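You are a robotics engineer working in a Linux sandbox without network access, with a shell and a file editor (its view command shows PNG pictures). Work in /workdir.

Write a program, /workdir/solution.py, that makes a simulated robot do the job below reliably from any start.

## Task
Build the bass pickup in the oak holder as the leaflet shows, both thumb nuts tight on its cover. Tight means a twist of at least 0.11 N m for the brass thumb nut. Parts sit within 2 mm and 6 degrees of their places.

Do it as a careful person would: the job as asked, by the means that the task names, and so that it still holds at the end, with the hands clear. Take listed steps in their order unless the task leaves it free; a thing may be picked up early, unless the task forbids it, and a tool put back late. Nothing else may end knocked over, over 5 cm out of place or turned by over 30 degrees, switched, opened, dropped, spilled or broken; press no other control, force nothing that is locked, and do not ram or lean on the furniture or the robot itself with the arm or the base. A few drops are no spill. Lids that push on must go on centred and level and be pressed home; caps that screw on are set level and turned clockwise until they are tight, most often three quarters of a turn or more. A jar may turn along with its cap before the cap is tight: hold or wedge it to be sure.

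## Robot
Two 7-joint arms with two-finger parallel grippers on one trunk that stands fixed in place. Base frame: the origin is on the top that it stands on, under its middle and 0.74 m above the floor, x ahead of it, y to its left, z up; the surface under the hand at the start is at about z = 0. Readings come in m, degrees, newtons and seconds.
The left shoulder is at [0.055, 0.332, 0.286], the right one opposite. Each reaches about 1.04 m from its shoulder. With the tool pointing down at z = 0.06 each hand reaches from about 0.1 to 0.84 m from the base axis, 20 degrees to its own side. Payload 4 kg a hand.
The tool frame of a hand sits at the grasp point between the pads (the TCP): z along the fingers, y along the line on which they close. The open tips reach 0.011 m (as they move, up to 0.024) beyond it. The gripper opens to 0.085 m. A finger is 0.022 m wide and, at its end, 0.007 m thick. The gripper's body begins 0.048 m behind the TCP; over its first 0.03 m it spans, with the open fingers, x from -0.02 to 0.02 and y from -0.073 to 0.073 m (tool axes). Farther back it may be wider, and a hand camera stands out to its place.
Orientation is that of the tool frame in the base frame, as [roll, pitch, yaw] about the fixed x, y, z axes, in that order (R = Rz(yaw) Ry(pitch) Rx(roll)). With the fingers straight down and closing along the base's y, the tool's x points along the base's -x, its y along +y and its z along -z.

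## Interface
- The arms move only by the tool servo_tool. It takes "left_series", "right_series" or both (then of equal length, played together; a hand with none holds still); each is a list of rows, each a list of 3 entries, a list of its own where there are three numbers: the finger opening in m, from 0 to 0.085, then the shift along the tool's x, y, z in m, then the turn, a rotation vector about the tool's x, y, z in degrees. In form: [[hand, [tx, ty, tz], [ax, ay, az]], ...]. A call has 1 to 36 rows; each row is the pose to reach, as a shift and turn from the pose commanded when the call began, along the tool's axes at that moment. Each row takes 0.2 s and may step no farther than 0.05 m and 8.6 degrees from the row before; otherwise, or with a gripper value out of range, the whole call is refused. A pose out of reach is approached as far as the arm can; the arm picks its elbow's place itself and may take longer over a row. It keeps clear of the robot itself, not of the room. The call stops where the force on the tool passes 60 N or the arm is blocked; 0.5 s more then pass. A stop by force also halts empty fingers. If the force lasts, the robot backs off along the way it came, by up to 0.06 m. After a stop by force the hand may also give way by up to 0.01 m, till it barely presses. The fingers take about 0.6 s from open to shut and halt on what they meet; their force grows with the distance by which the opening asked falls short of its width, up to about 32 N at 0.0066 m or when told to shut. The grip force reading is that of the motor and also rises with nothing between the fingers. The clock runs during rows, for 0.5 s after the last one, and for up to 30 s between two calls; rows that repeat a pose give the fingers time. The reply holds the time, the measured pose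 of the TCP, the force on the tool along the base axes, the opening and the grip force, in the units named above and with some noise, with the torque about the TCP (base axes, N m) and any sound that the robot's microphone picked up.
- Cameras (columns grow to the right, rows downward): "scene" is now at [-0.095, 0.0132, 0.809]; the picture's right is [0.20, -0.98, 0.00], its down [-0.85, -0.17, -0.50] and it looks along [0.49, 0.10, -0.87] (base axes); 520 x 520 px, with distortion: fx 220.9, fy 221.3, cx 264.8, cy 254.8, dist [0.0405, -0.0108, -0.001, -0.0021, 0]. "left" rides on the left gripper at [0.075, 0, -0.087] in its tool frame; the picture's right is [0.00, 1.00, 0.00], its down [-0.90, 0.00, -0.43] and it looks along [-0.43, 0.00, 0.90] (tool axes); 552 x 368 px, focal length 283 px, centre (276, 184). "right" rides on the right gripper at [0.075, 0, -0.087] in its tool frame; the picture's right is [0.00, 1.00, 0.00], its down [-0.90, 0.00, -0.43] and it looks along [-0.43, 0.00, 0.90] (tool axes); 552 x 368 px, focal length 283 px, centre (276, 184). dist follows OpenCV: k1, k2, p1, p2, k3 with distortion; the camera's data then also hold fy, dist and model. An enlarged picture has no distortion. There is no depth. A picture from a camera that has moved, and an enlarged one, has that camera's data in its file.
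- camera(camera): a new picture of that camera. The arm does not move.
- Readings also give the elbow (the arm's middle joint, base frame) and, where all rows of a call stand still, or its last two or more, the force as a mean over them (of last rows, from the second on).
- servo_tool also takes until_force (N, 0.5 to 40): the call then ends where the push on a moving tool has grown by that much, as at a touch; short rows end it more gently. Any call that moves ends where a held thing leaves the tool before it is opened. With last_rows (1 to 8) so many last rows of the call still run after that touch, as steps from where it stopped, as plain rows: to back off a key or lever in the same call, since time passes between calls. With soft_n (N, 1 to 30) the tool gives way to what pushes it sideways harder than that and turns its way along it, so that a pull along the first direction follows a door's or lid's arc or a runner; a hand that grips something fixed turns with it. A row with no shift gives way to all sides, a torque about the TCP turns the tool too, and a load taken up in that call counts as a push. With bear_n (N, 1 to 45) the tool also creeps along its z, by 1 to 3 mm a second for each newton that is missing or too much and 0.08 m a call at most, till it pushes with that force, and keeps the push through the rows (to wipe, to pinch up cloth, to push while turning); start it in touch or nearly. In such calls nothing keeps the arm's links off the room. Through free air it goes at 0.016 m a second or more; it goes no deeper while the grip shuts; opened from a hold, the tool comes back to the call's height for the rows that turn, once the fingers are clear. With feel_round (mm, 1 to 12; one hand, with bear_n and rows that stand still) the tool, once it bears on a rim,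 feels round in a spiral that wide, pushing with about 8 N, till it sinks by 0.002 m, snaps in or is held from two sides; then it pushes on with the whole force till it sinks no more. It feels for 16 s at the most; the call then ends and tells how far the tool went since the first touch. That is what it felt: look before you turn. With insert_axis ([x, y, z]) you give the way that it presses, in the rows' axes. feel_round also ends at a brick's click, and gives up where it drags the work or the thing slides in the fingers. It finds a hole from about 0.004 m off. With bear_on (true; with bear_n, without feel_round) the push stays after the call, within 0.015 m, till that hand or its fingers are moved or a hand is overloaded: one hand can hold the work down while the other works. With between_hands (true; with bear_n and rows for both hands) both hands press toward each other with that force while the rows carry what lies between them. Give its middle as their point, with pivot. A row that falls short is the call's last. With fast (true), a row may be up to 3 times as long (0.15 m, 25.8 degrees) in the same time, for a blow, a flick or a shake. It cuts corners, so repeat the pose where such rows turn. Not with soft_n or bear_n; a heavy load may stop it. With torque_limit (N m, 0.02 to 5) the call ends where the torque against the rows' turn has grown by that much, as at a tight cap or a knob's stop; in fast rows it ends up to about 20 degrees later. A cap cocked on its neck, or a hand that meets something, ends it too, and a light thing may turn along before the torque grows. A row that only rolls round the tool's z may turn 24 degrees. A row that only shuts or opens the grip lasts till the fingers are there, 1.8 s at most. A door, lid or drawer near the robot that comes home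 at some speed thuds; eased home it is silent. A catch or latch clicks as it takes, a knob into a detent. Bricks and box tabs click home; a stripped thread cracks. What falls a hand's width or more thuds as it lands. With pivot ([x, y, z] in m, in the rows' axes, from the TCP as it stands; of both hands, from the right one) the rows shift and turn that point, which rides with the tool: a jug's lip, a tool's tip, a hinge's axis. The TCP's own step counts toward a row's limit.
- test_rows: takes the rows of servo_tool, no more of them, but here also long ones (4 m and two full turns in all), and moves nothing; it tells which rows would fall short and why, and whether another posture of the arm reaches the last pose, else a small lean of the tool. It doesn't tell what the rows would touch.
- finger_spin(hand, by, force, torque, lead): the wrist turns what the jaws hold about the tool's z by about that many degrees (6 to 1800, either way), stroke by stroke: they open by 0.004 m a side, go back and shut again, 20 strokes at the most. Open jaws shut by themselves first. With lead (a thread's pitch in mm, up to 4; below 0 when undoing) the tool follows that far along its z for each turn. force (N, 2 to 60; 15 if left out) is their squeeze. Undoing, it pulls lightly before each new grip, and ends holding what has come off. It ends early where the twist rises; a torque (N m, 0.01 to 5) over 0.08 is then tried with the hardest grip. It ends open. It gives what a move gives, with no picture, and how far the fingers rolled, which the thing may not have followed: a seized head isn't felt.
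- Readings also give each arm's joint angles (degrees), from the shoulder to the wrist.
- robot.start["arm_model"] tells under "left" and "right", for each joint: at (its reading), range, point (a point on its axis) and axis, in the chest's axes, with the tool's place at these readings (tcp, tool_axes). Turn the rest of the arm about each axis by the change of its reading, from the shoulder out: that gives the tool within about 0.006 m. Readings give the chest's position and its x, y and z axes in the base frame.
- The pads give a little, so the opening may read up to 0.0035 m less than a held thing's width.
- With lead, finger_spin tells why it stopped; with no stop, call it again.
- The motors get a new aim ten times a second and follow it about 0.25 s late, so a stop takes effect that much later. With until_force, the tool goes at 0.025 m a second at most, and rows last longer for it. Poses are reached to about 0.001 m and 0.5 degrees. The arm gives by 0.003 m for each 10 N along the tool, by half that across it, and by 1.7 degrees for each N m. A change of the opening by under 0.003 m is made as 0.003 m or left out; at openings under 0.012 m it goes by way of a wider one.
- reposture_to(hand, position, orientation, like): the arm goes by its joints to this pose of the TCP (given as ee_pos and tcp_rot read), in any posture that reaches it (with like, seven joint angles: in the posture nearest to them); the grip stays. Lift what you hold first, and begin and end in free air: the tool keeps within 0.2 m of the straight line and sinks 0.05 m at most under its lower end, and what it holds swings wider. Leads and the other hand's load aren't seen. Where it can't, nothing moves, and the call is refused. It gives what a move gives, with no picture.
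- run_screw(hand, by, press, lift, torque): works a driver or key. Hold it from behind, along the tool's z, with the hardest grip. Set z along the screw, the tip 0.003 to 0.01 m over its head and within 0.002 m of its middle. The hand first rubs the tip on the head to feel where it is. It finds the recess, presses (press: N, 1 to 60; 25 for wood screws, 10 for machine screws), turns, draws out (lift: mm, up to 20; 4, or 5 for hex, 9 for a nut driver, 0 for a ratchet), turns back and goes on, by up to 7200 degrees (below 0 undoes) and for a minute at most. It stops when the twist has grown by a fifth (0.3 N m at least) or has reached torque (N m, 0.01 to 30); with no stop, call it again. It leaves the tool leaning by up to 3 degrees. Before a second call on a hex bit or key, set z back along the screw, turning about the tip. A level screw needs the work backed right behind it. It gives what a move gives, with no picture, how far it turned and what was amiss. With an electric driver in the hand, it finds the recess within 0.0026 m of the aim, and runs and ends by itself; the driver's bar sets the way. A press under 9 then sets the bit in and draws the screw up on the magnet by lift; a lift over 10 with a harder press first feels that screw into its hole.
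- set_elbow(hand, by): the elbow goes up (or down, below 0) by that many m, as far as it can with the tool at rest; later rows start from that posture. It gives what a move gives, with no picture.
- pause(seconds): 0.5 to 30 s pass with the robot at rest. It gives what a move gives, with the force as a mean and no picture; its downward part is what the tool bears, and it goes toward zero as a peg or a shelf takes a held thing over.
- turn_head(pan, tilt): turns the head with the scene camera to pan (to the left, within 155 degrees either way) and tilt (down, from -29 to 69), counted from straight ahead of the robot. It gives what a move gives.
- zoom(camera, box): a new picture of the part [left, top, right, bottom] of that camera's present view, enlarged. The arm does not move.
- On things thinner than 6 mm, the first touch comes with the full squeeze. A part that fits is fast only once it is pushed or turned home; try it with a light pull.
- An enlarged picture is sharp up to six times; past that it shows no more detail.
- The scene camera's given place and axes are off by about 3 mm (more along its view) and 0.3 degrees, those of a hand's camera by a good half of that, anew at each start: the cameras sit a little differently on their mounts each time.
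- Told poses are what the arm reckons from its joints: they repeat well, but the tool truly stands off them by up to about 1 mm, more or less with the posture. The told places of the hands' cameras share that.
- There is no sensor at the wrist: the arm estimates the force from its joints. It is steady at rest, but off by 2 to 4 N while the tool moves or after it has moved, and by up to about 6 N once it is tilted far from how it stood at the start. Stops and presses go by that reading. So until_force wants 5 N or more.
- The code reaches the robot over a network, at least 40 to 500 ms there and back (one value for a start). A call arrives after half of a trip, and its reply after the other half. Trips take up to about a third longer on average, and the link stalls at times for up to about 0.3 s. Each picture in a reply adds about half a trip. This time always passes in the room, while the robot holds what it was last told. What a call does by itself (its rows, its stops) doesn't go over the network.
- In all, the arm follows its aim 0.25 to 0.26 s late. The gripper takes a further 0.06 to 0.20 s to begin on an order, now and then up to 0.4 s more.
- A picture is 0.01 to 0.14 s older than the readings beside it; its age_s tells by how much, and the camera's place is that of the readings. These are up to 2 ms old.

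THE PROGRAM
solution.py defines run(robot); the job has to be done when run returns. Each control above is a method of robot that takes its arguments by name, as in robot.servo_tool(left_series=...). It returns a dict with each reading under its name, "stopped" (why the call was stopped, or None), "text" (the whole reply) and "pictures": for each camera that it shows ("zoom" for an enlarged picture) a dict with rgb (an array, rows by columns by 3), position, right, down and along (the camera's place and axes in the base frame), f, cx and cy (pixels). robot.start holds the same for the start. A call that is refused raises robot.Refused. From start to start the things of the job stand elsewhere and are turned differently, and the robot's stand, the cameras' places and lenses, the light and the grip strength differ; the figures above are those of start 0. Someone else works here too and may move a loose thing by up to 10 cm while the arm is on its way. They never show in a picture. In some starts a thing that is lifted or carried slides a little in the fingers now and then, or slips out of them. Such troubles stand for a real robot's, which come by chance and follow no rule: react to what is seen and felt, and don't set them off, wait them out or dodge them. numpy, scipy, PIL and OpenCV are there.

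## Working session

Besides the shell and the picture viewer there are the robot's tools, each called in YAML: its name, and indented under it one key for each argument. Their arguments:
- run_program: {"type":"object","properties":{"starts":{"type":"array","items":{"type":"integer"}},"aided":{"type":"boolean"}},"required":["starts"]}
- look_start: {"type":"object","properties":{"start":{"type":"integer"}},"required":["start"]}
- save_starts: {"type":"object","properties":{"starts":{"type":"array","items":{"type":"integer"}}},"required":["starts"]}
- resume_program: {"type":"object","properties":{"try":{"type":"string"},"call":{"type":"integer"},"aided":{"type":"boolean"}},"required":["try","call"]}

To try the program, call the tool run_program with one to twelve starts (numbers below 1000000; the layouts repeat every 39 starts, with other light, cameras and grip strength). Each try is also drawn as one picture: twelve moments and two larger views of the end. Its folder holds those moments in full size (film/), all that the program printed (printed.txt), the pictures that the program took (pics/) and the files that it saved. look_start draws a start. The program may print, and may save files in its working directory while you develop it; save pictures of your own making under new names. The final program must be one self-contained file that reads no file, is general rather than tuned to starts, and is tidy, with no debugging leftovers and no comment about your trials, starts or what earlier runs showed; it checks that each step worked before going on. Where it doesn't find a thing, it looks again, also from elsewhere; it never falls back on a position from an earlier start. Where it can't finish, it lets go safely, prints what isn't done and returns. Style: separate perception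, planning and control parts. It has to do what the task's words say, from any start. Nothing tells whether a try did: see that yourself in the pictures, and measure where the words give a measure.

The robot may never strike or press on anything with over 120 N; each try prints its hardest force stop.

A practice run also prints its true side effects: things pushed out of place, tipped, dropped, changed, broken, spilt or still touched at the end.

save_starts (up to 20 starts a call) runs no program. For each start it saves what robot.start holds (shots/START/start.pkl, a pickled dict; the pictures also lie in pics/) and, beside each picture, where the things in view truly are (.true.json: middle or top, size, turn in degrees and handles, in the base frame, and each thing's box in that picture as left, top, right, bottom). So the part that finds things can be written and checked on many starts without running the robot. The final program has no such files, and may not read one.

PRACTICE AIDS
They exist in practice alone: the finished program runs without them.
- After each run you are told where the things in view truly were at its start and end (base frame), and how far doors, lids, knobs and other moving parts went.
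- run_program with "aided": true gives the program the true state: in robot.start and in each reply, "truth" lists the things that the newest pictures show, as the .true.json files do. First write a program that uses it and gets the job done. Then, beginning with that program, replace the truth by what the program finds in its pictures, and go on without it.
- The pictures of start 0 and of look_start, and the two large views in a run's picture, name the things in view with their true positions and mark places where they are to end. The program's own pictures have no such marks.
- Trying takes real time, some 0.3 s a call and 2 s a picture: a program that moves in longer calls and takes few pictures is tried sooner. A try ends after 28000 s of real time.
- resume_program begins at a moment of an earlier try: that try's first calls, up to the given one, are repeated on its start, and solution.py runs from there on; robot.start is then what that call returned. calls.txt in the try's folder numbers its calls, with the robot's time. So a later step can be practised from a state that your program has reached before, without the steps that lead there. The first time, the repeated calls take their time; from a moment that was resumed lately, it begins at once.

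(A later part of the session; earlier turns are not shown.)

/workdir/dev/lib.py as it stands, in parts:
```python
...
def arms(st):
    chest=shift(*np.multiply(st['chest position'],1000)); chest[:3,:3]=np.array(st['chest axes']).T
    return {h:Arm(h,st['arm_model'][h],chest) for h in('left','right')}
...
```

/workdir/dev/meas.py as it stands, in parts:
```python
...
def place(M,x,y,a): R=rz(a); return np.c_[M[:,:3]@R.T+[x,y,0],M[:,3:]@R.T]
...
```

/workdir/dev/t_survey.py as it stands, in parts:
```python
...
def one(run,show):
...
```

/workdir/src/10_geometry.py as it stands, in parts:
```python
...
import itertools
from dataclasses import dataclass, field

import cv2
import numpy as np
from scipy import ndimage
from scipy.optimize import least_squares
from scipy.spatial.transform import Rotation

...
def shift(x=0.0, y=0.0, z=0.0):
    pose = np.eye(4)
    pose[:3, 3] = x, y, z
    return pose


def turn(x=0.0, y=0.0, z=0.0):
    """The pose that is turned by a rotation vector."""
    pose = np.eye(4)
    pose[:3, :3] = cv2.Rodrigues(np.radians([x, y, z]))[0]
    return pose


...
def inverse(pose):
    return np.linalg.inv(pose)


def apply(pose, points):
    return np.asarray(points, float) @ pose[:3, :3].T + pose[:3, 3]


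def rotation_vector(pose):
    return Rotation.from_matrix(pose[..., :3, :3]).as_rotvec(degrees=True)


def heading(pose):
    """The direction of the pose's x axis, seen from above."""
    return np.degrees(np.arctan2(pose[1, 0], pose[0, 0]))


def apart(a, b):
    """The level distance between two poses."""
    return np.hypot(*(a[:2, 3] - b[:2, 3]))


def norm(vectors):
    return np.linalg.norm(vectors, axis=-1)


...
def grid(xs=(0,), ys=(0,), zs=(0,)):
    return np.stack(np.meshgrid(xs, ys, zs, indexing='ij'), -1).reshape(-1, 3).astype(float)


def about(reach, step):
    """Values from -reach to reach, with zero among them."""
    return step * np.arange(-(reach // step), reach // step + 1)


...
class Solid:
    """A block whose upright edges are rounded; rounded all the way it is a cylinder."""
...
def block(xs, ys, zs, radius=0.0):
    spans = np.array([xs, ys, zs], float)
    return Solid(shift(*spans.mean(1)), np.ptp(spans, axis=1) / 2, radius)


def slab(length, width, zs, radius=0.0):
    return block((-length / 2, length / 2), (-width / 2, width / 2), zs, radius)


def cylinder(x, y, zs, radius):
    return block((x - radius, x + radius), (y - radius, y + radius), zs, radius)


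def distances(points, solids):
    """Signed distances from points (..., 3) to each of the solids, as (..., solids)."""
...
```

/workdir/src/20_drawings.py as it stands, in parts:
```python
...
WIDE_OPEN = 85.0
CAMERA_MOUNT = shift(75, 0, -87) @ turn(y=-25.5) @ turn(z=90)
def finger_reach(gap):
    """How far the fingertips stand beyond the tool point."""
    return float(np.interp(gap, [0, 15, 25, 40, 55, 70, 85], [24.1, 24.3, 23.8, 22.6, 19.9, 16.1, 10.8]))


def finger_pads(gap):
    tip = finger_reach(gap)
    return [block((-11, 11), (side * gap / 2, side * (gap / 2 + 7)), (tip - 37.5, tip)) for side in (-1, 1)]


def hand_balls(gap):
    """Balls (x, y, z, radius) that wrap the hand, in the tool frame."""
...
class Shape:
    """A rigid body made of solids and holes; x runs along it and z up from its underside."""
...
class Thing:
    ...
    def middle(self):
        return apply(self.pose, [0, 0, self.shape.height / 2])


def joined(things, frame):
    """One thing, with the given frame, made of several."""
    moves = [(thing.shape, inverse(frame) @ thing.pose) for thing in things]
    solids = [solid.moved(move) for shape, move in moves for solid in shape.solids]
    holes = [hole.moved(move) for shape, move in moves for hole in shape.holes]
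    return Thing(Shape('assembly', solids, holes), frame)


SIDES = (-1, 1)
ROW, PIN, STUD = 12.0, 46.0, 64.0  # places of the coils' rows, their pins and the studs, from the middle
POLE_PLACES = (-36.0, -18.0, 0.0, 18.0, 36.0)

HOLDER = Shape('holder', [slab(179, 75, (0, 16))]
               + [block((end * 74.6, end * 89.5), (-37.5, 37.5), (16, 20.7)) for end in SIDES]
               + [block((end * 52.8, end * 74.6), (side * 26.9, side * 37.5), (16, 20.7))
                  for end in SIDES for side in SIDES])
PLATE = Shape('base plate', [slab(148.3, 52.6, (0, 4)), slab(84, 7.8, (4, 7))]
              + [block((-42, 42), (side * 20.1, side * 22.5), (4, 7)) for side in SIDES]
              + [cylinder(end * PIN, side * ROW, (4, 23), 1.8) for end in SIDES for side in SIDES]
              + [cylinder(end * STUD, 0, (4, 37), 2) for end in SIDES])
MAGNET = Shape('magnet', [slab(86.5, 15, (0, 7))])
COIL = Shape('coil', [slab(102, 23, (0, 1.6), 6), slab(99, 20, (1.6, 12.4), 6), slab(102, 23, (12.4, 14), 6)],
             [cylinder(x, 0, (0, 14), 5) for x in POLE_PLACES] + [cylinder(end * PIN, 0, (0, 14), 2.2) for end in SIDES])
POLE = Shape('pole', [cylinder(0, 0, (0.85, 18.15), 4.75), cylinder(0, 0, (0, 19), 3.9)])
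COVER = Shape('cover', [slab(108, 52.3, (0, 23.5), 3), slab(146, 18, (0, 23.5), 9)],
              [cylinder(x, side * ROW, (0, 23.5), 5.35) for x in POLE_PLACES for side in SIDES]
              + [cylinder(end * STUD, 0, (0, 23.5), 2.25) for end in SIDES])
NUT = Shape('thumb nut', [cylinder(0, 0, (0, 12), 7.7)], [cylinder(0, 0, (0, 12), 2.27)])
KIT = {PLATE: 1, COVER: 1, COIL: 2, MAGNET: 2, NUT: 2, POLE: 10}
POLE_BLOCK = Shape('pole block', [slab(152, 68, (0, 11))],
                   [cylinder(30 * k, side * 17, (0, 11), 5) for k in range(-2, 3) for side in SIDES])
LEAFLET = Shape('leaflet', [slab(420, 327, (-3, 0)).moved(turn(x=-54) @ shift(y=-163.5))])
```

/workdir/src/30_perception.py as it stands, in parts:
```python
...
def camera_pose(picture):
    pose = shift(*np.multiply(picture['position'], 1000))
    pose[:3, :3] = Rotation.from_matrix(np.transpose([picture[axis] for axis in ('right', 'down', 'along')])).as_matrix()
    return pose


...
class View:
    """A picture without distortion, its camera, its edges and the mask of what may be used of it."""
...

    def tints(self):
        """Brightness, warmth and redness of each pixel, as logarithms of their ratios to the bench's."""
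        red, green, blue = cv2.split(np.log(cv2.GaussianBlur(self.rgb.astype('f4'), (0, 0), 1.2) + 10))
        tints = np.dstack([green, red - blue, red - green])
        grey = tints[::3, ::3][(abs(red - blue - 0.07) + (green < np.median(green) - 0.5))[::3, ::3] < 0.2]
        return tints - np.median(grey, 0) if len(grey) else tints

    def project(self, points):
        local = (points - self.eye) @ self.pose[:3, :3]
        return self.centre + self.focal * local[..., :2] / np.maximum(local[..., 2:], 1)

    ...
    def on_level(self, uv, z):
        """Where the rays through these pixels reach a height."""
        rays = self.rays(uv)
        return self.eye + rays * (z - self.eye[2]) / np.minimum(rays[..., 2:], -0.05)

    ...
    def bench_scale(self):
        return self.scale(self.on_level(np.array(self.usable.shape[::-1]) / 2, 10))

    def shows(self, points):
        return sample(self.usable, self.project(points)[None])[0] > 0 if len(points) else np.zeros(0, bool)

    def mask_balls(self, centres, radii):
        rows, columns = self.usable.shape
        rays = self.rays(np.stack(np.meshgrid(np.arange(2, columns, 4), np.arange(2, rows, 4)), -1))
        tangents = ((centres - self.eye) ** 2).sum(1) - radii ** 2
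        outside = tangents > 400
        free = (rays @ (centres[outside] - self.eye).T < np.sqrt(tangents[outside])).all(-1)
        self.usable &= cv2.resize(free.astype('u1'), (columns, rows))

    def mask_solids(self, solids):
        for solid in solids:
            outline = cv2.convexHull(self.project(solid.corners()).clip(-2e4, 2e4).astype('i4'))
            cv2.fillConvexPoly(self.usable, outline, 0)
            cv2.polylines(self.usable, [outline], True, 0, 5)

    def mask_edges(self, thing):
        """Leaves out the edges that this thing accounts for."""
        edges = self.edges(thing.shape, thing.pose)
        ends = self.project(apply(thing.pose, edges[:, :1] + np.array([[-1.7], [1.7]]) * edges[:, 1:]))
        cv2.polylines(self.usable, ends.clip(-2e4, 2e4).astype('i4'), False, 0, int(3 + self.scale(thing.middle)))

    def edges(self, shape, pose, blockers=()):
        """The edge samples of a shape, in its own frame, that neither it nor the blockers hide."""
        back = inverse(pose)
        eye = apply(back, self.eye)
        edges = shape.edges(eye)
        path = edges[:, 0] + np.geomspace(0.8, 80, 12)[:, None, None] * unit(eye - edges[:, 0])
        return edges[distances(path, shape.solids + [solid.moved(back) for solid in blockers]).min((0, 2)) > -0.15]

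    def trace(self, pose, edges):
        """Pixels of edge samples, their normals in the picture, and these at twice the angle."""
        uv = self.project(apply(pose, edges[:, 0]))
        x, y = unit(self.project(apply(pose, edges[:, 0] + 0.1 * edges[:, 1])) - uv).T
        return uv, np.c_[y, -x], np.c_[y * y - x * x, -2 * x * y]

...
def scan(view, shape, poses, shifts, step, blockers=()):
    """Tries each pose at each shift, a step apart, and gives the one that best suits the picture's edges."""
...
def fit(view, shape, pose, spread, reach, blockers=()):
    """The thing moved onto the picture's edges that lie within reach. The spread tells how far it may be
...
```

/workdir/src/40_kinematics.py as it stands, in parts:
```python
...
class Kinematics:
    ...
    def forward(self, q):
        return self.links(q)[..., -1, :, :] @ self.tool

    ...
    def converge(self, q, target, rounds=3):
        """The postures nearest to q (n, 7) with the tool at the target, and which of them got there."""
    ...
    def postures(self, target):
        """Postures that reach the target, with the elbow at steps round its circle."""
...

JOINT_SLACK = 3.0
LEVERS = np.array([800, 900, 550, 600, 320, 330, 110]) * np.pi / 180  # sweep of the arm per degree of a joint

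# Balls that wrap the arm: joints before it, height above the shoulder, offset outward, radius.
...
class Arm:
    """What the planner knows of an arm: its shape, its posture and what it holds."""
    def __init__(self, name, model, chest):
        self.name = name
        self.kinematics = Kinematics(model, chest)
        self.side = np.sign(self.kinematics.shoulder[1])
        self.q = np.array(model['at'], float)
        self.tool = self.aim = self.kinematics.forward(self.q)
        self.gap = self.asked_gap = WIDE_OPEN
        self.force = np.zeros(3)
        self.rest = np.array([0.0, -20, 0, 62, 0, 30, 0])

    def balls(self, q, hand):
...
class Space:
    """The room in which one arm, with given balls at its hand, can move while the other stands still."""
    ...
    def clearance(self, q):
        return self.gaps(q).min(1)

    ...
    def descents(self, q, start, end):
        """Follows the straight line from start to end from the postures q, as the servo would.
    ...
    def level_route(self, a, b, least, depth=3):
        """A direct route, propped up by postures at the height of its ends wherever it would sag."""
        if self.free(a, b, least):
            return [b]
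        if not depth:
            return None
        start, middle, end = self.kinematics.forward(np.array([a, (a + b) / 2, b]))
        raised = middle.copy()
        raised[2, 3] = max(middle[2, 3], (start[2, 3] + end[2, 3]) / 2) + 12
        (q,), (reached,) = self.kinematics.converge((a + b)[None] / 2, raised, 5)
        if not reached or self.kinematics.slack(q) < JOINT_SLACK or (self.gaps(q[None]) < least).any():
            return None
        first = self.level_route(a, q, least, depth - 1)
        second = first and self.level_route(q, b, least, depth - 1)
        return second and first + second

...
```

View /workdir/pics/s0.png

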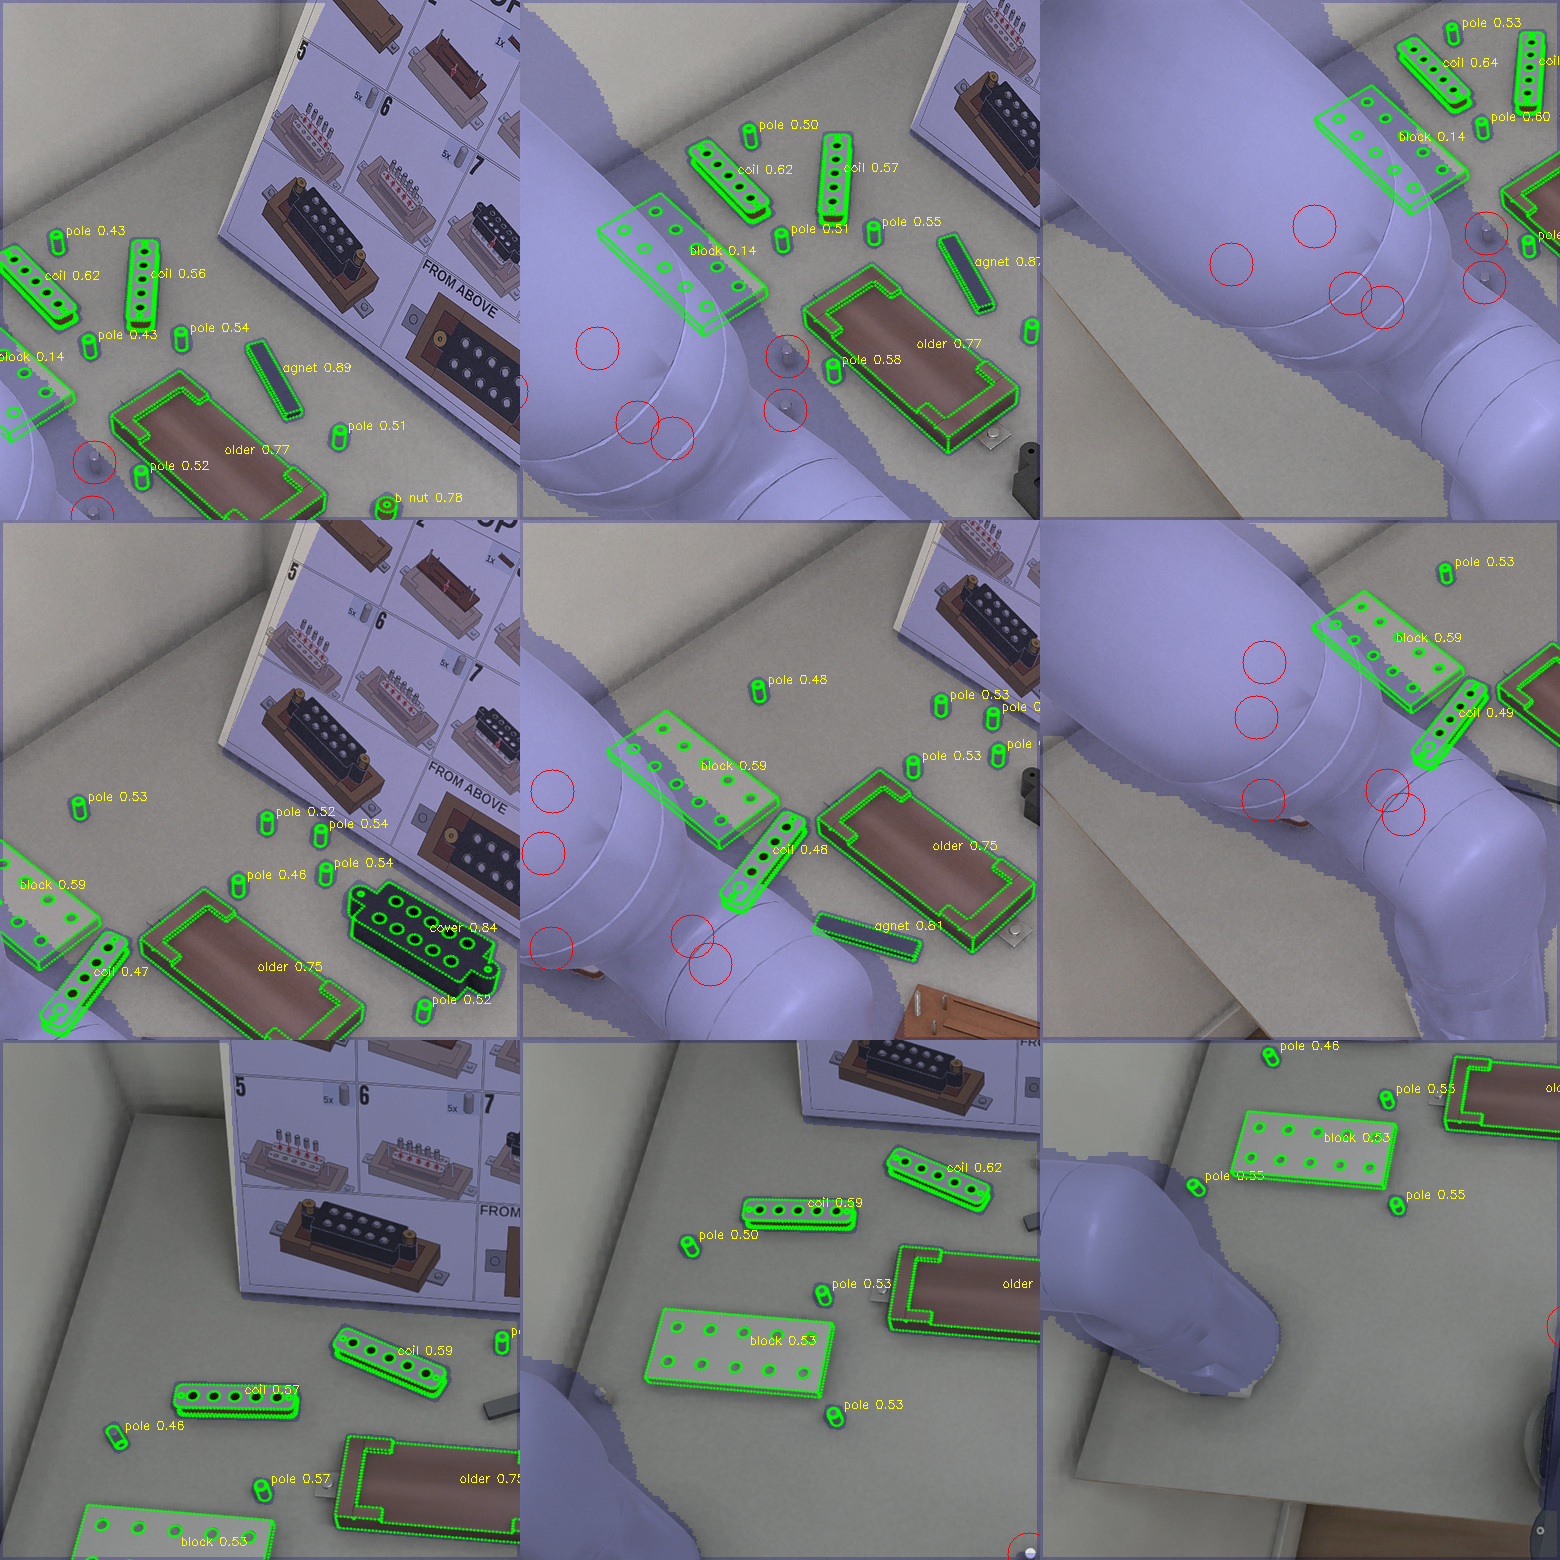

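```bash
cd /workdir && python3 - <<'E'
s=open('/workdir/src/30_perception.py').read()
a=s.index('    def mask_solids');b=s.index('    def mask_edges')
s=s[:a]+'''    def beside(self, solids):
        """The mask of the pixels that these solids leave free."""
        free = np.ones_like(self.usable)
        for solid in solids:
            outline = cv2.convexHull(self.project(solid.corners()).clip(-2e4, 2e4).astype('i4'))
            cv2.fillConvexPoly(free, outline, 0)
            cv2.polylines(free, [outline], True, 0, 5)
        return free

'''+s[b:]
s=s.replace('''    def tints(self):''','''    @cached_property
    def tints(self):''')
open('/workdir/src/30_perception.py','w').write(s)
s=open('/workdir/src/10_geometry.py').read()
s=s.replace('''from dataclasses import dataclass, field
''','''from dataclasses import dataclass
from functools import cached_property
''').replace('from scipy.optimize import least_squares\n','')
s=s.replace('''def norm(vectors):''','''def raised(pose, height):
    return shift(z=height) @ pose


def angle_between(a, b):
    return norm(rotation_vector(inverse(a) @ b))


def norm(vectors):''')
open('/workdir/src/10_geometry.py','w').write(s)
s=open('/workdir/src/40_kinematics.py').read()
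s=s.replace('''            raised = middle.copy()''','XX').replace('''        raised = middle.copy()
        raised[2, 3] = max(middle[2, 3], (start[2, 3] + end[2, 3]) / 2) + 12
        (q,), (reached,) = self.kinematics.converge((a + b)[None] / 2, raised, 5)''','''        prop = raised(middle, max(0, (start[2, 3] + end[2, 3]) / 2 - middle[2, 3]) + 12)
        (q,), (reached,) = self.kinematics.converge((a + b)[None] / 2, prop, 5)''')
s=s.replace('''        self.force = np.zeros(3)
        self.rest = np.array([0.0, -20, 0, 62, 0, 30, 0])
''','''        self.held = None  # a thing, with its pose in the tool frame
        self.camera = CAMERA_MOUNT
''').replace('''JOINT_SLACK = 3.0
''','''JOINT_SLACK = 3.0
REST = np.array([0.0, -20, 0, 62, 0, 30, 0])
''')
open('/workdir/src/40_kinematics.py','w').write(s)
s=open('/workdir/src/20_drawings.py').read()
s=s.replace('''        return apply(self.pose, [0, 0, self.shape.height / 2])
''','''        return apply(self.pose, [0, 0, self.shape.height / 2])

    def moved(self, pose):
        return Thing(self.shape, pose @ self.pose, self.support)

    def corners(self, margin=0.0):
        """The corners of the box round it, grown by a margin."""
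        half = np.array([self.shape.length, self.shape.width, self.shape.height]) / 2
        return Solid(self.pose @ shift(z=half[2]), half + margin).corners()


def solids_of(things):
    return [solid for thing in things for solid in thing.solids]
''')
s=s.rstrip('\n')+'''

# The work place round the holder, x away from the robot and y to its left.
FAR = 3000.0
POLE_BLOCK_PLACE = shift(-75, 215) @ turn(z=90)
LEAFLET_PLACE = shift(187, 0) @ turn(z=90)
WORK_AREA = block((-385, 350), (-385, 362), (-FAR, FAR))
WALLS = [block((-FAR, FAR), (362, FAR), (-FAR, FAR)), block((380, FAR), (-FAR, FAR), (-FAR, FAR))]
NEXT_PLACE = [block((-135, 400), (-FAR, -385), (0, 130)), block((-200, 400), (-FAR, -530), (0, 215)),
              block((160, 400), (-FAR, -420), (0, 295))]

# What stands round the robot, in its base frame.
HEAD_POST = [cylinder(0, 0, (0, 60), 52), block((-220, 25), (-45, 45), (0, 900)), block((0, 105), (-32, 32), (0, 110))]
ROOM = [block((-FAR, FAR), (-FAR, FAR), (1200, FAR)), block((-FAR, -650), (-FAR, FAR), (-FAR, FAR))]


def layer(top):
    return slab(2 * FAR, 2 * FAR, (-FAR, top))


@dataclass(eq=False)
class Seat:
    """A place in the pickup, given in the frame of the part that forms it."""
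    name: str
    shape: Shape
    host: 'Seat'
    place: np.ndarray
    entry: float  # the height above its place at which the part first needs to be in line
    drop: float  # the height from which it may be let go
    pose: np.ndarray = None  # where the part was seen to sit, in the holder's frame


def leaflet_steps():
    """The seats in the order of the leaflet, after the holder's own. The holder's y points to the robot."""
    holder = Seat('holder', HOLDER, None, np.eye(4), 0, 0, np.eye(4))
    plate = Seat('base plate', PLATE, holder, shift(z=16), 4.7, 0.5)
    rows = {'far': -ROW, 'near': ROW}
    magnets = [Seat(f'{row} magnet', MAGNET, plate, shift(0, y, 4), 20, 1.0) for row, y in rows.items()]
    coils = {row: Seat(f'{row} coil', COIL, plate, shift(0, y, 11), 13, 8.0) for row, y in rows.items()}
    poles = [Seat(f'{row} pole {k + 1}', POLE, coil, shift(x), 14, 8.0)
             for row, coil in coils.items() for k, x in enumerate(POLE_PLACES)]
    cover = Seat('cover', COVER, plate, shift(z=4), 34, 2.0)
    nuts = [Seat(f'{end} thumb nut', NUT, plate, shift(x, 0, 27.5), 10.5, 0.0) for end, x in (('right', -STUD), ('left', STUD))]
    return [holder, plate, *magnets, *coils.values(), *poles, cover, *nuts]


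'''
s=s.replace('''                  for end in SIDES for side in SIDES])
PLATE''','''                  for end in SIDES for side in SIDES]
               + [slab(214, 22, (0, 2))] + [cylinder(end * 98, 0, (2, 4), 4) for end in SIDES])
PLATE''')
open('/workdir/src/20_drawings.py','w').write(s)
E
cat > src/31_finding.py <<'E'
# ======================================================================================
# Perception: finding things, and keeping track of the bench
# ======================================================================================

# Least and greatest brightness, warmth (red over blue) and redness (red over green), against the bench.
TINTS = {HOLDER: [((-1.2, 0.35, 0.14), (0.3, 0.9, 0.36))],
         PLATE: [((-1.7, 0.25, 0.2), (0.3, 1.2, 0.8))],
         COVER: [((-3.0, -0.2, -0.1), (-0.3, 0.1, 0.08))],
         COIL: [((-0.6, 0.1, -0.02), (0.9, 0.42, 0.14))],
         MAGNET: [((-1.5, -0.3, -0.1), (0.1, -0.03, 0.04))],
         NUT: [((-1.2, 0.72, 0.08), (0.8, 1.8, 0.33))],
         POLE: [((-0.9, 0.038, -0.02), (0.4, 0.14, 0.07)), ((0.4, -0.2, -0.1), (2.0, 0.12, 0.07))]}
SURE = 0.42  # the support from which a thing counts as seen


def attitudes(shape):
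    """The ways in which a thing rests on a level surface, the usual one first."""
    on_side = shift(z=shape.width / 2) @ turn(y=90) @ shift(z=-shape.height / 2)
    return [np.eye(4), on_side] if shape.round else [np.eye(4)]


def settle(view, thing, reach, turning=0.0, blockers=()):
    """Measures a thing that lies flat, and whose place is known to within a reach and a turn."""
    step = max(0.8, reach / 8)
    middle = shift(*thing.middle)
    poses = [middle @ turn(z=angle) @ inverse(middle) @ thing.pose
             for angle in about(turning, np.degrees(3 * step / max(thing.shape.length, 20)))]
    pose = scan(view, thing.shape, poses, grid(about(reach, step), about(reach, step)), step, blockers)
    upright = abs(pose[2, :3]) > 0.7
    return fit(view, thing.shape, pose, np.r_[np.where(upright, 0.2, 5), 5 * upright], 1.5 * step, blockers)


def levels(view, pixel, rise, solids):
    """The heights of the surfaces on which a thing whose middle shows at this pixel could rest."""
    solids = [layer(0)] + [solid for solid in solids if min(solid.half[:2]) > 3]
    tops = np.unique([solid.corners()[:, 2].max().round() for solid in solids])
    places = np.array([view.on_level(pixel, top + rise) for top in tops])
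    borne = distances(places - [0, 0, rise + 1], solids).min(1) < 0
    return tops[borne & (distances(places, solids).min(1) > 1)]


def explanations(view, shape, pixels, solids):
    """The best fit of the shape to a patch of pixels, for each way in which it might rest there."""
    step = np.clip(shape.length / 25, 1.0, 4.0)
    for attitude in attitudes(shape):
        rise = Thing(shape, attitude).middle[2]
        spin = 6 if not shape.round else 180 if attitude[2, 2] > 0.9 else 12
        for level in levels(view, pixels.mean(0), rise, solids) if shape.round else [0]:
            spots = np.unique((view.on_level(pixels, level + rise) / step).round(), axis=0) * step * [1, 1, 0]
            poses = [shift(*spots.mean(0)[:2], level) @ turn(z=angle) @ attitude for angle in range(0, 180, spin)]
            pose = scan(view, shape, poses, spots - spots.mean(0), step)
            yield settle(view, Thing(shape, pose), step, spin % 180 / 2, solids)


def find(view, shape, within, known=()):
    """Things of one shape besides the known ones: patches of its colour are tried against its edges."""
    alike = sum(cv2.inRange(view.tints, *bounds) // 255 for bounds in TINTS[shape]) * view.usable
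    alike *= view.beside(solids_of(thing for thing in known if thing.shape is shape))
    found = []
    for _ in range(KIT.get(shape, 1) + 8):
        likeness = cv2.GaussianBlur(alike.astype('f4'), (0, 0), 0.22 * min(shape.width, 30) * view.bench_scale())
        if likeness.max() < 0.5:
            break
        patches, _ = ndimage.label(likeness > 0.3)
        patch = patches == patches.flat[likeness.argmax()]
        pixels = np.argwhere(patch)[:, ::-1] + 0.5
        size = len(pixels) / view.bench_scale() ** 2 / (shape.length * shape.width)
        tries = []
        if 0.25 < size < 15 and within(view.on_level(pixels, shape.height / 2)).mean() > 0.5:
            tries = [thing for thing in explanations(view, shape, pixels, solids_of([*known, *found]))
                     if thing.support > SURE]
        if tries:
            best = max(tries, key=lambda thing: thing.support + 0.08 * thing.pose[2, 2] - 0.05 * (thing.corners()[:, 2].min() > 1))
            found.append(best)
            view.mask_edges(best)
            alike *= view.beside(Thing(shape, best.pose).solids)
        else:
            alike[patch] = 0
    return found


def locate_camera(view, gap):
    """The true place of a hand's camera in the tool frame, from a view of its fingers in that frame."""
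    pads = Shape('pads', finger_pads(gap))
    pose = scan(view, pads, [np.eye(4)], grid(about(6, 0.75), about(6, 0.75), about(7.5, 0.75)), 0.75)
    seen = fit(view, pads, pose, [3, 3, 3, 0.1, 0.1, 0.15], 1.2)
    return inverse(seen.pose) @ view.pose, seen.support


def measure_held(view, tool, held):
    """The held thing in the tool frame, measured afresh; it may have slid or tipped between the pads."""
    spread = [3, 0.5, 0.7, 0.4, 2, 0.4]
    seen = fit(view, held.shape, tool @ held.pose, spread, 1.5)
    return seen.moved(inverse(tool))


class Bench:
    """What is known of the work place, of the loose parts and of the pickup so far."""

    def __init__(self, holder):
        self.frame = shift(*holder.pose[:2, 3]) @ turn(z=heading(holder.pose) % 180)
        self.seats = leaflet_steps()
        self.pole_block = Thing(POLE_BLOCK, self.axes @ POLE_BLOCK_PLACE)
        self.leaflet = Thing(LEAFLET, self.axes @ LEAFLET_PLACE)
        self.loose = []
        self.cells = apply(self.axes, grid(np.arange(-320, 300, 20), np.arange(-360, 360, 20), [8]))
        self.doubt = self.within(self.cells) * 1.0  # how likely each cell is to hold a part that is not known

    @property
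    def axes(self):
        """The frame of the work place: at the holder, x away from the robot and y to its left."""
        return shift(*self.frame[:2, 3]) @ turn(z=heading(self.frame) - 90)

    @property
    def built(self):
        return [Thing(seat.shape, self.frame @ seat.pose) for seat in self.seats if seat.pose is not None]

    @property
    def things(self):
        return self.built + [self.pole_block] + self.loose

    @property
    def fixtures(self):
        """The tall things that the arms must keep away from."""
        behind_leaflet = block((-214, 214), (-330, 4), (-150, 4)).moved(self.leaflet.pose @ turn(x=-54))
        return [solid.moved(self.axes) for solid in WALLS + NEXT_PLACE] + [behind_leaflet] + HEAD_POST + ROOM

    def target(self, seat):
        return self.frame @ seat.host.pose @ seat.place

    def within(self, points):
        """Which points lie over the part of the bench where parts can be."""
        points = points * [1, 1, 0] + [0, 0, 3]
        inside = distances(points, [WORK_AREA.moved(self.axes)])[:, 0] < 0
        return inside & (distances(points, self.fixtures).min(1) > -8)

    def displace(self, move):
        """Moves all that was seen, once the error of the camera that saw it is known."""
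        self.frame = move @ self.frame
        self.cells = apply(move, self.cells)
        for thing in [self.pole_block, self.leaflet] + self.loose:
            thing.pose = move @ thing.pose

    def suspect(self, point):
        """A part has gone from here."""
        self.doubt += 3 * self.within(self.cells) * np.exp(-norm(self.cells - point) / 70)

    def observe(self, view):
        """Brings the loose parts up to date with a view; tells whether one has gone from its place."""
        view.usable &= view.beside(self.leaflet.solids + HEAD_POST[::2])
        self.doubt[view.shows(self.cells)] *= 0.15
        expected = [thing for thing in self.loose if view.shows(thing.corners(3)).all()]
        known, fresh = self.built + [self.pole_block], []
        for thing in known:
            view.mask_edges(thing)
        for shape, count in KIT.items():
            if sum(thing.shape is shape for thing in known) < count:
                seen = find(view, shape, self.within, known + fresh)
                fresh += seen + self.rescued(view, [thing for thing in expected if thing.shape is shape], seen)
        for thing in fresh:
            same = self.counterpart(thing, self.loose)
            if not same:
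                self.loose.append(thing)
            elif same in expected or thing.support > same.support:
                same.pose, same.support = thing.pose, thing.support
        gone = [thing for thing in expected if not self.counterpart(thing, fresh)]
        for thing in gone:
            self.loose.remove(thing)
            self.suspect(thing.middle)
        return bool(gone)

    def rescued(self, view, expected, seen):
        """Those of the expected things that their colour did not give away, but their edges do."""
        missed = [settle(view, thing, 6, 0 if thing.shape.round else 4) for thing in expected if not self.counterpart(thing, seen)]
        return [thing for thing in missed if thing.support > SURE]

    @staticmethod
    def counterpart(thing, others):
        near = [other for other in others if other.shape is thing.shape
                and norm(other.middle - thing.middle) < max(9, 0.6 * thing.shape.width)]
        return min(near, key=lambda other: norm(other.middle - thing.middle), default=None)

    def register(self, view, blockers=(), reach=3.0):
        """Measures the pickup from where the hand is now, which takes up the arm's own error there."""
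        pickup = joined(self.built, self.frame)
        level = shift(*self.frame[:2, 3]) @ turn(z=heading(self.frame))
        rough = settle(view, Thing(pickup.shape, level), reach, reach / 4, blockers)
        seen = fit(view, pickup.shape, rough.pose, [2, 2, 1, 0.2, 0.2, 1], 1.0, blockers)
        if seen.support > 0.3:
            self.frame = seen.pose
        return seen.support > 0.3

    def remeasure(self, view, seat, blockers=()):
        """Measures where a seated part lies within its play."""
        others = solids_of(Thing(other.shape, self.frame @ other.pose)
                           for other in self.seats if other.pose is not None and other is not seat)
        seen = fit(view, seat.shape, self.frame @ seat.pose, [0.4, 0.4, 0, 0, 0, 0.3], 0.8, others + list(blockers))
        if seen.support > 0.25:
            seat.pose = inverse(self.frame) @ seen.pose

    def inspect(self, view, seat, expected):
        """The part that was just let go at a seat, measured with freedom to sit high or askew."""
        spread = [0.3, 0.3, 6, 0.5, 0.5, 0] if seat.shape.round else [2, 2, 3, 2, 3, 2]
        blockers = solids_of(self.built)
        pose = scan(view, seat.shape, [expected], grid(zs=np.arange(-1.5, seat.entry + 2, 0.5)), 1.0, blockers)
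        return fit(view, seat.shape, pose, spread, 1.0 if seat.shape.round else 2.5, blockers)


E
cat > src/41_planner.py <<'E'
# ======================================================================================
# Planning: grasps, places and viewpoints
# ======================================================================================

DOWN = turn(x=180)
CLUTTER_TOP = 60.0  # nothing in the work area is taller than this
HOVER = 72.0  # the height of the lowest point of the hand and its load between moves
GRIP_HEIGHT = {PLATE: 0.6, MAGNET: 3.0, COIL: 7.5, POLE: 11.0, COVER: 9.0, NUT: 4.0}  # fingertips over the underside
RELEASE = 4.0  # how much wider than a part the fingers open to let it go


@dataclass
class Move:
    """A tool pose to which an arm comes straight down, from the posture q, with its fingers so far apart."""
    tool: np.ndarray
    gap: float
    cost: float
    held: Thing = None  # the part in the tool frame, when the fingers are shut
    arm: Arm = None
    q: np.ndarray = None


def wrapped(gap, held=None):
    """The balls round the hand and what it holds."""
    if held is None:
        return hand_balls(gap)
    corners = held.corners()
    return np.vstack([hand_balls(gap), np.c_[np.vstack([corners, (corners[:4] + corners[4:]) / 2]), np.zeros(12)]])


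def lowest(tool, balls):
    return (apply(tool, balls[:, :3])[:, 2] - balls[:, 3]).min()


def hand_room(tools, gap, solids, heights=(0, 6, 14, 26, 44)):
    """The least distance between the hand and the solids on the way down to each of the tool poses."""
    balls, tools = hand_balls(gap), np.array(tools)
    near = np.flatnonzero(distances(tools[:, :3, 3], solids).min(0) < 230)
    if not len(near):
        return np.full(len(tools), 99.0)
    centres = balls[:, :3] @ tools[:, :3, :3].swapaxes(1, 2) + tools[:, None, :3, 3]
    return np.min([(distances(centres + [0, 0, height], [solids[i] for i in near]).min(2) - 1.1 * balls[:, 3]).min(1)
                   for height in heights], 0)


def spins(shape):
    return range(0, 360, 15 if shape.round else 180)


def grasp_poses(thing):
    """Tool poses that take the thing across its width, each with a cost and the thing as it is then held."""
    shape = thing.shape
    lying = thing.pose[2, 2] < 0.8 and shape.round
    level_spin = np.degrees(np.arctan2(thing.pose[2, 1], thing.pose[2, 0]))
    for spin in (level_spin, level_spin + 180) if lying else spins(shape):
        frame = thing.pose @ turn(z=spin)
        level = turn(z=heading(frame @ turn(z=90)) - 90)
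        for tilt in (-55, -45, -35, 0, 35, 45, 55) if lying else (0, -10, 10, -20, 20, -30, 30, -42, 42):
            sine, cosine = np.sin(np.radians(abs(tilt))), np.cos(np.radians(tilt))
            if lying:  # a corner of the pad goes to the end that will be the top
                offsets, height = [np.sign(tilt) * (11 * cosine - shape.height / 2)], 0.7 + 11 * sine - shape.width / 2
                cost = abs(tilt - 45) / 12 if tilt else 15
            else:
                offsets = [0] if shape.round else about(0.38 * min(shape.length, 104), 8)
                height = max(GRIP_HEIGHT[shape], 0.6 + 11 * sine) - shape.height / 2
                cost = abs(tilt) / 5
            for offset in offsets:
                tip = thing.middle + offset * (level if lying else frame)[:3, 0] + [0, 0, height]
                tool = shift(*tip) @ level @ DOWN @ turn(y=tilt) @ shift(z=-finger_reach(shape.width))
                held = Thing(shape, inverse(tool) @ frame)
                if held.pose[2, 2] > 0:
                    held.pose = held.pose @ shift(z=shape.height) @ turn(y=180)
                yield tool, cost + (0 if lying else abs(offset) / 8), held


class Planner:
    def __init__(self, arms):
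        self.arms = arms
        self.bench = None

    def other(self, arm):
        return self.arms[1 - self.arms.index(arm)]

    def fixtures(self, arm):
        if self.bench:
            return self.bench.fixtures
        centres, radii = arm.balls(arm.q, hand_balls(arm.gap))  # the bench has not been seen yet
        left = max(440, (centres[:, 1] + radii).max() + 10)
        return HEAD_POST + ROOM + [layer(100), block((-FAR, FAR), (left, FAR), (-FAR, FAR))] + [
            block((x, FAR), (-FAR, FAR), (-FAR, top)) for x, top in ((130, 210), (470, 290), (640, FAR))]

    def route(self, arm, q):
        other = self.other(arm)
        solids = self.fixtures(arm) + [layer(CLUTTER_TOP)]
        return Space(arm, wrapped(arm.gap, arm.held), solids, other, other.q).route(arm.q, q)

    def solved(self, arm, move, carried=None, hover=HOVER):
        """The move with the posture that suits it best, or None. The other arm is taken to be at rest."""
        balls = wrapped(carried.shape.width if carried else WIDE_OPEN, carried)
        above = raised(move.tool, max(0, hover - lowest(move.tool, wrapped(min(move.gap, 30), carried or move.held))))
        q = arm.kinematics.postures(above)
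        if len(q):
            solids = self.bench.fixtures + [layer(CLUTTER_TOP - 8)]
            q = q[Space(arm, balls, solids, self.other(arm), REST).clearance(q) > 0]
        if not len(q):
            return None
        balls = hand_balls(move.gap)
        space = Space(arm, balls[balls[:, 3] > 12], self.bench.fixtures + [layer(0)], self.other(arm), REST)
        _, room, slack = space.descents(q, above, move.tool)
        cost = (norm(q - arm.q) / 90 + np.maximum(0, 25 - room) / 5 + np.maximum(0, 20 - slack) / 5
                + np.maximum(0, 10 - abs(q[:, [1, 5]])).sum(1) / 8)
        cost[(room < 0) | (slack < JOINT_SLACK)] = np.inf
        best = cost.argmin()
        return Move(move.tool, move.gap, move.cost + cost[best], move.held, arm, q[best]) if cost[best] < np.inf else None

    def best(self, arm, moves, carrying=False, wanted=4, hover=HOVER):
        """The cheapest of the first few moves that the arm can make."""
        moves = sorted(moves, key=lambda move: move.cost + angle_between(arm.tool, move.tool) / 90)
        possible = filter(None, (self.solved(arm, move, move.held if carrying else None, hover) for move in moves))
        return min(itertools.islice(possible, wanted), key=lambda move: move.cost, default=None)

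    def grasps(self, thing):
        """The grasps of a loose thing that leave room for the hand."""
        tools, costs, helds = zip(*grasp_poses(thing))
        others = solids_of(other for other in self.bench.things if other is not thing) + self.bench.fixtures
        shut = hand_room(tools, thing.shape.width, others, [0])
        gaps = thing.shape.width + np.array([16, 9, 5])
        rooms = np.array([np.minimum(shut, hand_room(tools, gap, others + thing.solids)) for gap in gaps])
        penalties = np.where(rooms > 0.3, np.maximum(0, 4 - rooms) * 1.5 + [[0], [1], [3]], np.inf)
        return [Move(tool, gaps[k], cost + penalty, held)
                for tool, cost, held, k, penalty in zip(tools, costs, helds, penalties.argmin(0), penalties.min(0))
                if penalty < np.inf]

    def release_height(self, tool, seat):
        """How far above this tool pose the fingers have to stay to be clear of the pickup."""
        heights = np.arange(0, 16, 0.5)
        solids = solids_of(self.bench.built)
        room = hand_room([raised(tool, height) for height in heights], seat.shape.width + 1, solids, [0])
        return heights[room < -0.5].max(initial=-0.5) + 0.5

    def placings(self, held, seat):
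        """The moves that bring a part, as it is held, to its seat."""
        lean = np.degrees(np.arccos(np.clip(-held.pose[2, 2], -1, 1)))
        if lean > (4 if seat.shape is NUT else 22):
            return []
        tools = [self.bench.target(seat) @ turn(z=spin) @ inverse(held.pose) for spin in range(0, 360, 180)]
        others = solids_of(self.bench.loose + [self.bench.pole_block])
        return [Move(tool, seat.shape.width + RELEASE, lean / 5, held) for tool in tools
                if self.release_height(tool, seat) <= seat.drop + (seat.entry if seat.shape is NUT else 0)
                and hand_room([tool], seat.shape.width + RELEASE, others)[0] > 0]

    def fetching(self, things, seat, arms):
        """The thing to take next and its grasp: if possible, one with which it can go straight to its seat."""
        grasps = [(thing, self.grasps(thing)) for thing in things if not self.burden(thing)]
        grasps.sort(key=lambda pair: min((move.cost for move in pair[1]), default=0) // 2 * 1000 + apart(pair[0].pose, self.bench.frame))
        for direct in (True, False) if seat else (False,):
            for arm in arms:
                suits = {}
                for thing, moves in grasps:
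                    for move in moves if direct else ():
                        key = move.held.pose.round().tobytes()
                        if key not in suits and move.cost < 9:
                            suits[key] = bool(self.best(arm, self.placings(move.held, seat), True, 1))
                    chosen = self.best(arm, [move for move in moves if not direct or suits.get(move.held.pose.round().tobytes())])
                    if chosen:
                        return thing, chosen
        return None, None

    def burden(self, thing):
        """The loose things that rest on this one."""
        return [other for other in self.bench.loose if other is not thing and other.corners()[:, 2].min() > thing.pose[2, 3] + 2.5
                and distances(other.middle * [1, 1, 0] + [0, 0, thing.pose[2, 3] + 2], thing.solids).min() < 1]

    def neighbours(self, thing):
        """The loose things that may be in the way of taking this one, nearest first."""
        gaps = {other: distances(other.corners(), thing.solids).min() for other in self.bench.loose if other is not thing}
        return self.burden(thing) or sorted((other for other in gaps if gaps[other] < 35), key=gaps.get)

    def setting_down(self, arm):
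        """A move that leaves the held part, upright if it can be, where either hand takes it with ease."""
        bench, held = self.bench, arm.held
        spots = bench.cells[bench.doubt < 0.3] * [1, 1, 0]
        room = distances(spots + [0, 0, 2], solids_of(bench.things)).min(1) - held.shape.length / 2
        open_air = distances(spots + [0, 0, 50], bench.fixtures).min(1)
        spans = np.array([norm(spots[:, :2] - a.kinematics.shoulder[:2]) for a in self.arms])
        builders = [[265 < norm(bench.frame[:2, 3] - a.kinematics.shoulder[:2]) < 650] for a in self.arms]
        handy = (builders & (spans > 280) & (spans < 660)).any(0)
        costs = (norm(spots - arm.tool[:3, 3]) / 150 + np.maximum(0, 30 - room) / 4 + np.maximum(0, 130 - open_air) / 12
                 + 20 * ~handy + np.maximum(0, abs(spans[self.arms.index(arm)] - 480) - 170) / 25)
        costs[(room < 4) | (open_air < held.shape.length / 2 + 15)] = np.inf
        for attitude in attitudes(held.shape):
            for k in np.argsort(costs)[:min(12, np.isfinite(costs).sum())]:
                tools = [shift(*spots[k]) @ turn(z=spin) @ attitude @ inverse(held.pose) for spin in range(0, 360, 30)]
                tools = [raised(tool, max(0, 0.3 - lowest(tool, hand_balls(held.shape.width)))) for tool in tools if tool[2, 2] < -0.5]
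                rooms = hand_room(tools, held.shape.width + 12, solids_of(bench.things)) if tools else []
                chosen = self.best(arm, [Move(tool, held.shape.width + 12, 0, held) for tool, room in zip(tools, rooms) if room > 3], True)
                if chosen:
                    return chosen
        return None

    def viewpoint(self, point, distance, arms):
        """A move that puts a hand's camera at a distance from a point on the bench, with a clear line of sight."""
        for arm in arms:
            cameras = [(shift(*point) @ turn(z=azimuth) @ DOWN @ turn(y=slant) @ turn(z=90) @ shift(z=-distance), abs(slant + 15) / 12)
                       for azimuth in range(0, 360, 30) for slant in (-15, 10, -38, 35)]
            moves = [Move(camera @ turn(x=-8) @ inverse(CAMERA_MOUNT), WIDE_OPEN, cost) for camera, cost in cameras
                     if distances(np.linspace(camera[:3, 3], point, 12)[:-1], self.bench.fixtures).min() > 5]
            chosen = self.best(arm, moves, hover=0)
            if chosen:
                return chosen
        return None


E
cat > src/50_control.py <<'E'
# ======================================================================================
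# Control: the calls to the robot
# ======================================================================================

TOUCH = 7.0  # newtons at which a guarded move ends


class Setback(Exception):
    """A step did not work out; the message tells which."""


class Rig:
    def __init__(self, robot):
        self.robot, start = robot, robot.start
        chest = shift(*np.multiply(start['chest position'], 1000))
        chest[:3, :3] = np.transpose(start['chest axes'])
        self.arms = [Arm(name, start['arm_model'][name], chest) for name in ('right', 'left')]
        self.lenses = start['pictures']
        self.read(start)
        for arm in self.arms:
            arm.aim = arm.tool

    def read(self, reply):
        for arm in self.arms:
            arm.q = np.array(reply[f'{arm.name}_joint angles'], float)
            arm.gap = 1000 * reply[f'{arm.name}_finger_gap']
            arm.tool = shift(*np.multiply(reply[f'{arm.name}_ee_pos'], 1000))
            arm.tool[:3, :3] = Rotation.from_euler('xyz', reply[f'{arm.name}_tcp_rot'], degrees=True).as_matrix()

    def call(self, control, **arguments):
        try:
            return getattr(self.robot, control)(**arguments)
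        except self.robot.Refused as refusal:
            raise Setback(f'{control} was refused: {refusal}') from None

    def act(self, arm, goal, control, **arguments):
        """Makes a call that moves an arm toward a goal, and keeps track of the pose that it is told to hold."""
        reply = self.call(control, **arguments)
        self.read(reply)
        arrived = goal is not None and not reply['stopped'] and norm(arm.tool[:3, 3] - goal[:3, 3]) < 4
        arm.aim = goal if arrived else arm.tool
        return reply

    def hop(self, arm, q):
        goal = arm.kinematics.forward(q)
        angles = Rotation.from_matrix(goal[:3, :3]).as_euler('xyz', degrees=True)
        reply = self.act(arm, goal, 'reposture_to', hand=arm.name, position=(goal[:3, 3] / 1000).tolist(),
                         orientation=angles.tolist(), like=q.tolist())
        if reply['stopped']:
            raise Setback(f'the {arm.name} arm was stopped: {reply["stopped"]}')

    def move(self, arm, goal, stride=15.0, wait=0, **options):
        """Moves the tool along a straight line; tells whether it was stopped on the way."""
        way = inverse(arm.aim) @ goal
        offset, twist = way[:3, 3], rotation_vector(way)
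        count = int(min(36 - wait, max(norm(offset) / stride, norm(twist) / 6) + 1))
        rows = [[arm.asked_gap / 1000, (share * offset / 1000).tolist(), (share * twist).tolist()]
                for share in np.arange(1, count + 1) / count]
        options[f'{arm.name}_series'] = rows + rows[-1:] * wait
        return bool(self.act(arm, goal, 'servo_tool', **options)['stopped'])

    def lower(self, arm, goal, force=TOUCH, stride=4.0):
        """Moves until the goal or a touch; gives the height above the goal at which the tool ends."""
        self.move(arm, goal, stride, until_force=force)
        return arm.tool[2, 3] - goal[2, 3]

    @staticmethod
    def trimmed(arm, goal):
        """The goal, offset by the level distance by which the tool now lags behind its aim."""
        return shift(*(arm.aim - arm.tool)[:2, 3].clip(-1.5, 1.5)) @ goal

    def set_fingers(self, arm, gap):
        arm.asked_gap = float(min(gap, WIDE_OPEN))
        self.move(arm, arm.aim, wait=1)

    def spin(self, arm, angle, torque, lead):
        """Screws in what the fingers hold; tells whether the twist reached the torque."""
        reply = self.act(arm, None, 'finger_spin', hand=arm.name, by=angle, force=15, torque=torque, lead=lead)
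        arm.asked_gap = min(arm.gap, WIDE_OPEN)
        return 'torque asked' in reply['text']

    def zoom(self, camera, pose, points):
        """An enlarged picture that takes in the points."""
        lens = self.lenses[camera]
        size = np.array(lens['rgb'].shape[1::-1], float)
        local = apply(inverse(pose), points)
        uv = ([lens['cx'], lens['cy']] + lens['f'] * local[:, :2] / np.maximum(local[:, 2:], 1)).clip(0, size)
        half = size / 2 * np.clip((np.ptp(uv, axis=0) / size).max() + 0.02, 1 / 6, 1)
        centre = ((uv.min(0) + uv.max(0)) / 2).clip(half, size - half)
        return self.call('zoom', camera=camera, box=np.r_[centre - half, centre + half].tolist())['pictures']['zoom']

    def overlook(self, points):
        """A view of the points from the head."""
        picture = self.zoom('scene', camera_pose(self.lenses['scene']), points)
        return self.masked(View(picture, camera_pose(picture)))

    def look(self, arm, points):
        """A view of the points from a hand; the place of its camera also gives that of the tool."""
        picture = self.zoom(arm.name, arm.tool @ arm.camera, points)
        arm.tool = camera_pose(picture) @ inverse(CAMERA_MOUNT)
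        return self.masked(View(picture, arm.tool @ arm.camera))

    def finger_view(self, arm):
        """A view of the hand's own fingers, in the tool frame."""
        points = np.vstack([pad.corners() for pad in finger_pads(arm.gap + 16)])
        return View(self.zoom(arm.name, CAMERA_MOUNT, points), CAMERA_MOUNT)

    def masked(self, view):
        for arm in self.arms:
            hand = hand_balls(arm.gap)
            centres, radii = arm.balls(arm.q, hand)
            centres[-len(hand):] = apply(arm.tool, hand[:, :3])
            view.mask_balls(centres, radii)
            if norm(arm.tool[:3, 3] - view.eye) < 150:
                view.usable &= view.beside([pad.moved(arm.tool) for pad in finger_pads(arm.gap)])
        return view


E
cat > dev/exp.py <<'E'
def run(robot):
    rig=Rig(robot);pl=Planner(rig.arms)
    for arm in rig.arms[::-1]:
        for q in pl.route(arm,REST): rig.hop(arm,q)
    for arm in rig.arms:
        for g in (85,40,15):
            if g<85: rig.set_fingers(arm,g)
            v=rig.finger_view(arm);c,s=locate_camera(v,arm.gap);print(arm.name,round(arm.gap,1),(c[:3,3]-CAMERA_MOUNT[:3,3]).round(1),round(s,2),end='; ')
    v=rig.overlook(grid((150,470),(-100,750)))
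    h=find(v,HOLDER,lambda p:p[:,0]<500);print([(t.pose[:3,3].round(),round(heading(t.pose),1),round(t.support,2)) for t in h])
    b=Bench(h[0]);pl.bench=b
    rig.overlook(b.leaflet.corners(40)*[1,1,1]);rig.overlook(b.built[0].corners(30))
    for x in(-200,0,200):
        for y in(-240,0,240): rig.overlook(apply(b.axes,grid((x-135,x+135),(y-150,y+150),(0,20))))
    for arm in rig.arms: rig.set_fingers(arm,85)
    for pt,d in((b.frame[:3,3],260),(np.array([90.,-40,40]),350)):
        m=pl.viewpoint(pt,d,rig.arms[:1] if b.frame[1,3]<300 else rig.arms[1:])
        if not m: print('no view');continue
        for q in pl.route(m.arm,m.q): rig.hop(m.arm,q)
        rig.look(m.arm,pt+grid((-110,110),(-110,110)))
E
cat > dev/build.sh <<'E'
#!/bin/bash
# build.sh [final | dev | exp]
cd /workdir
case "$1" in
 final) cat src/*.py > solution.py;;
 exp) cat src/[1-5]*.py dev/exp.py dev/rec.py > solution.py;;
 *) cat src/*.py dev/trace.py dev/rec.py > solution.py;;
esac
python3 -m py_compile solution.py && wc -l solution.py
E
chmod +x dev/build.sh; dev/build.sh exp
```

```text
1343 solution.py
```

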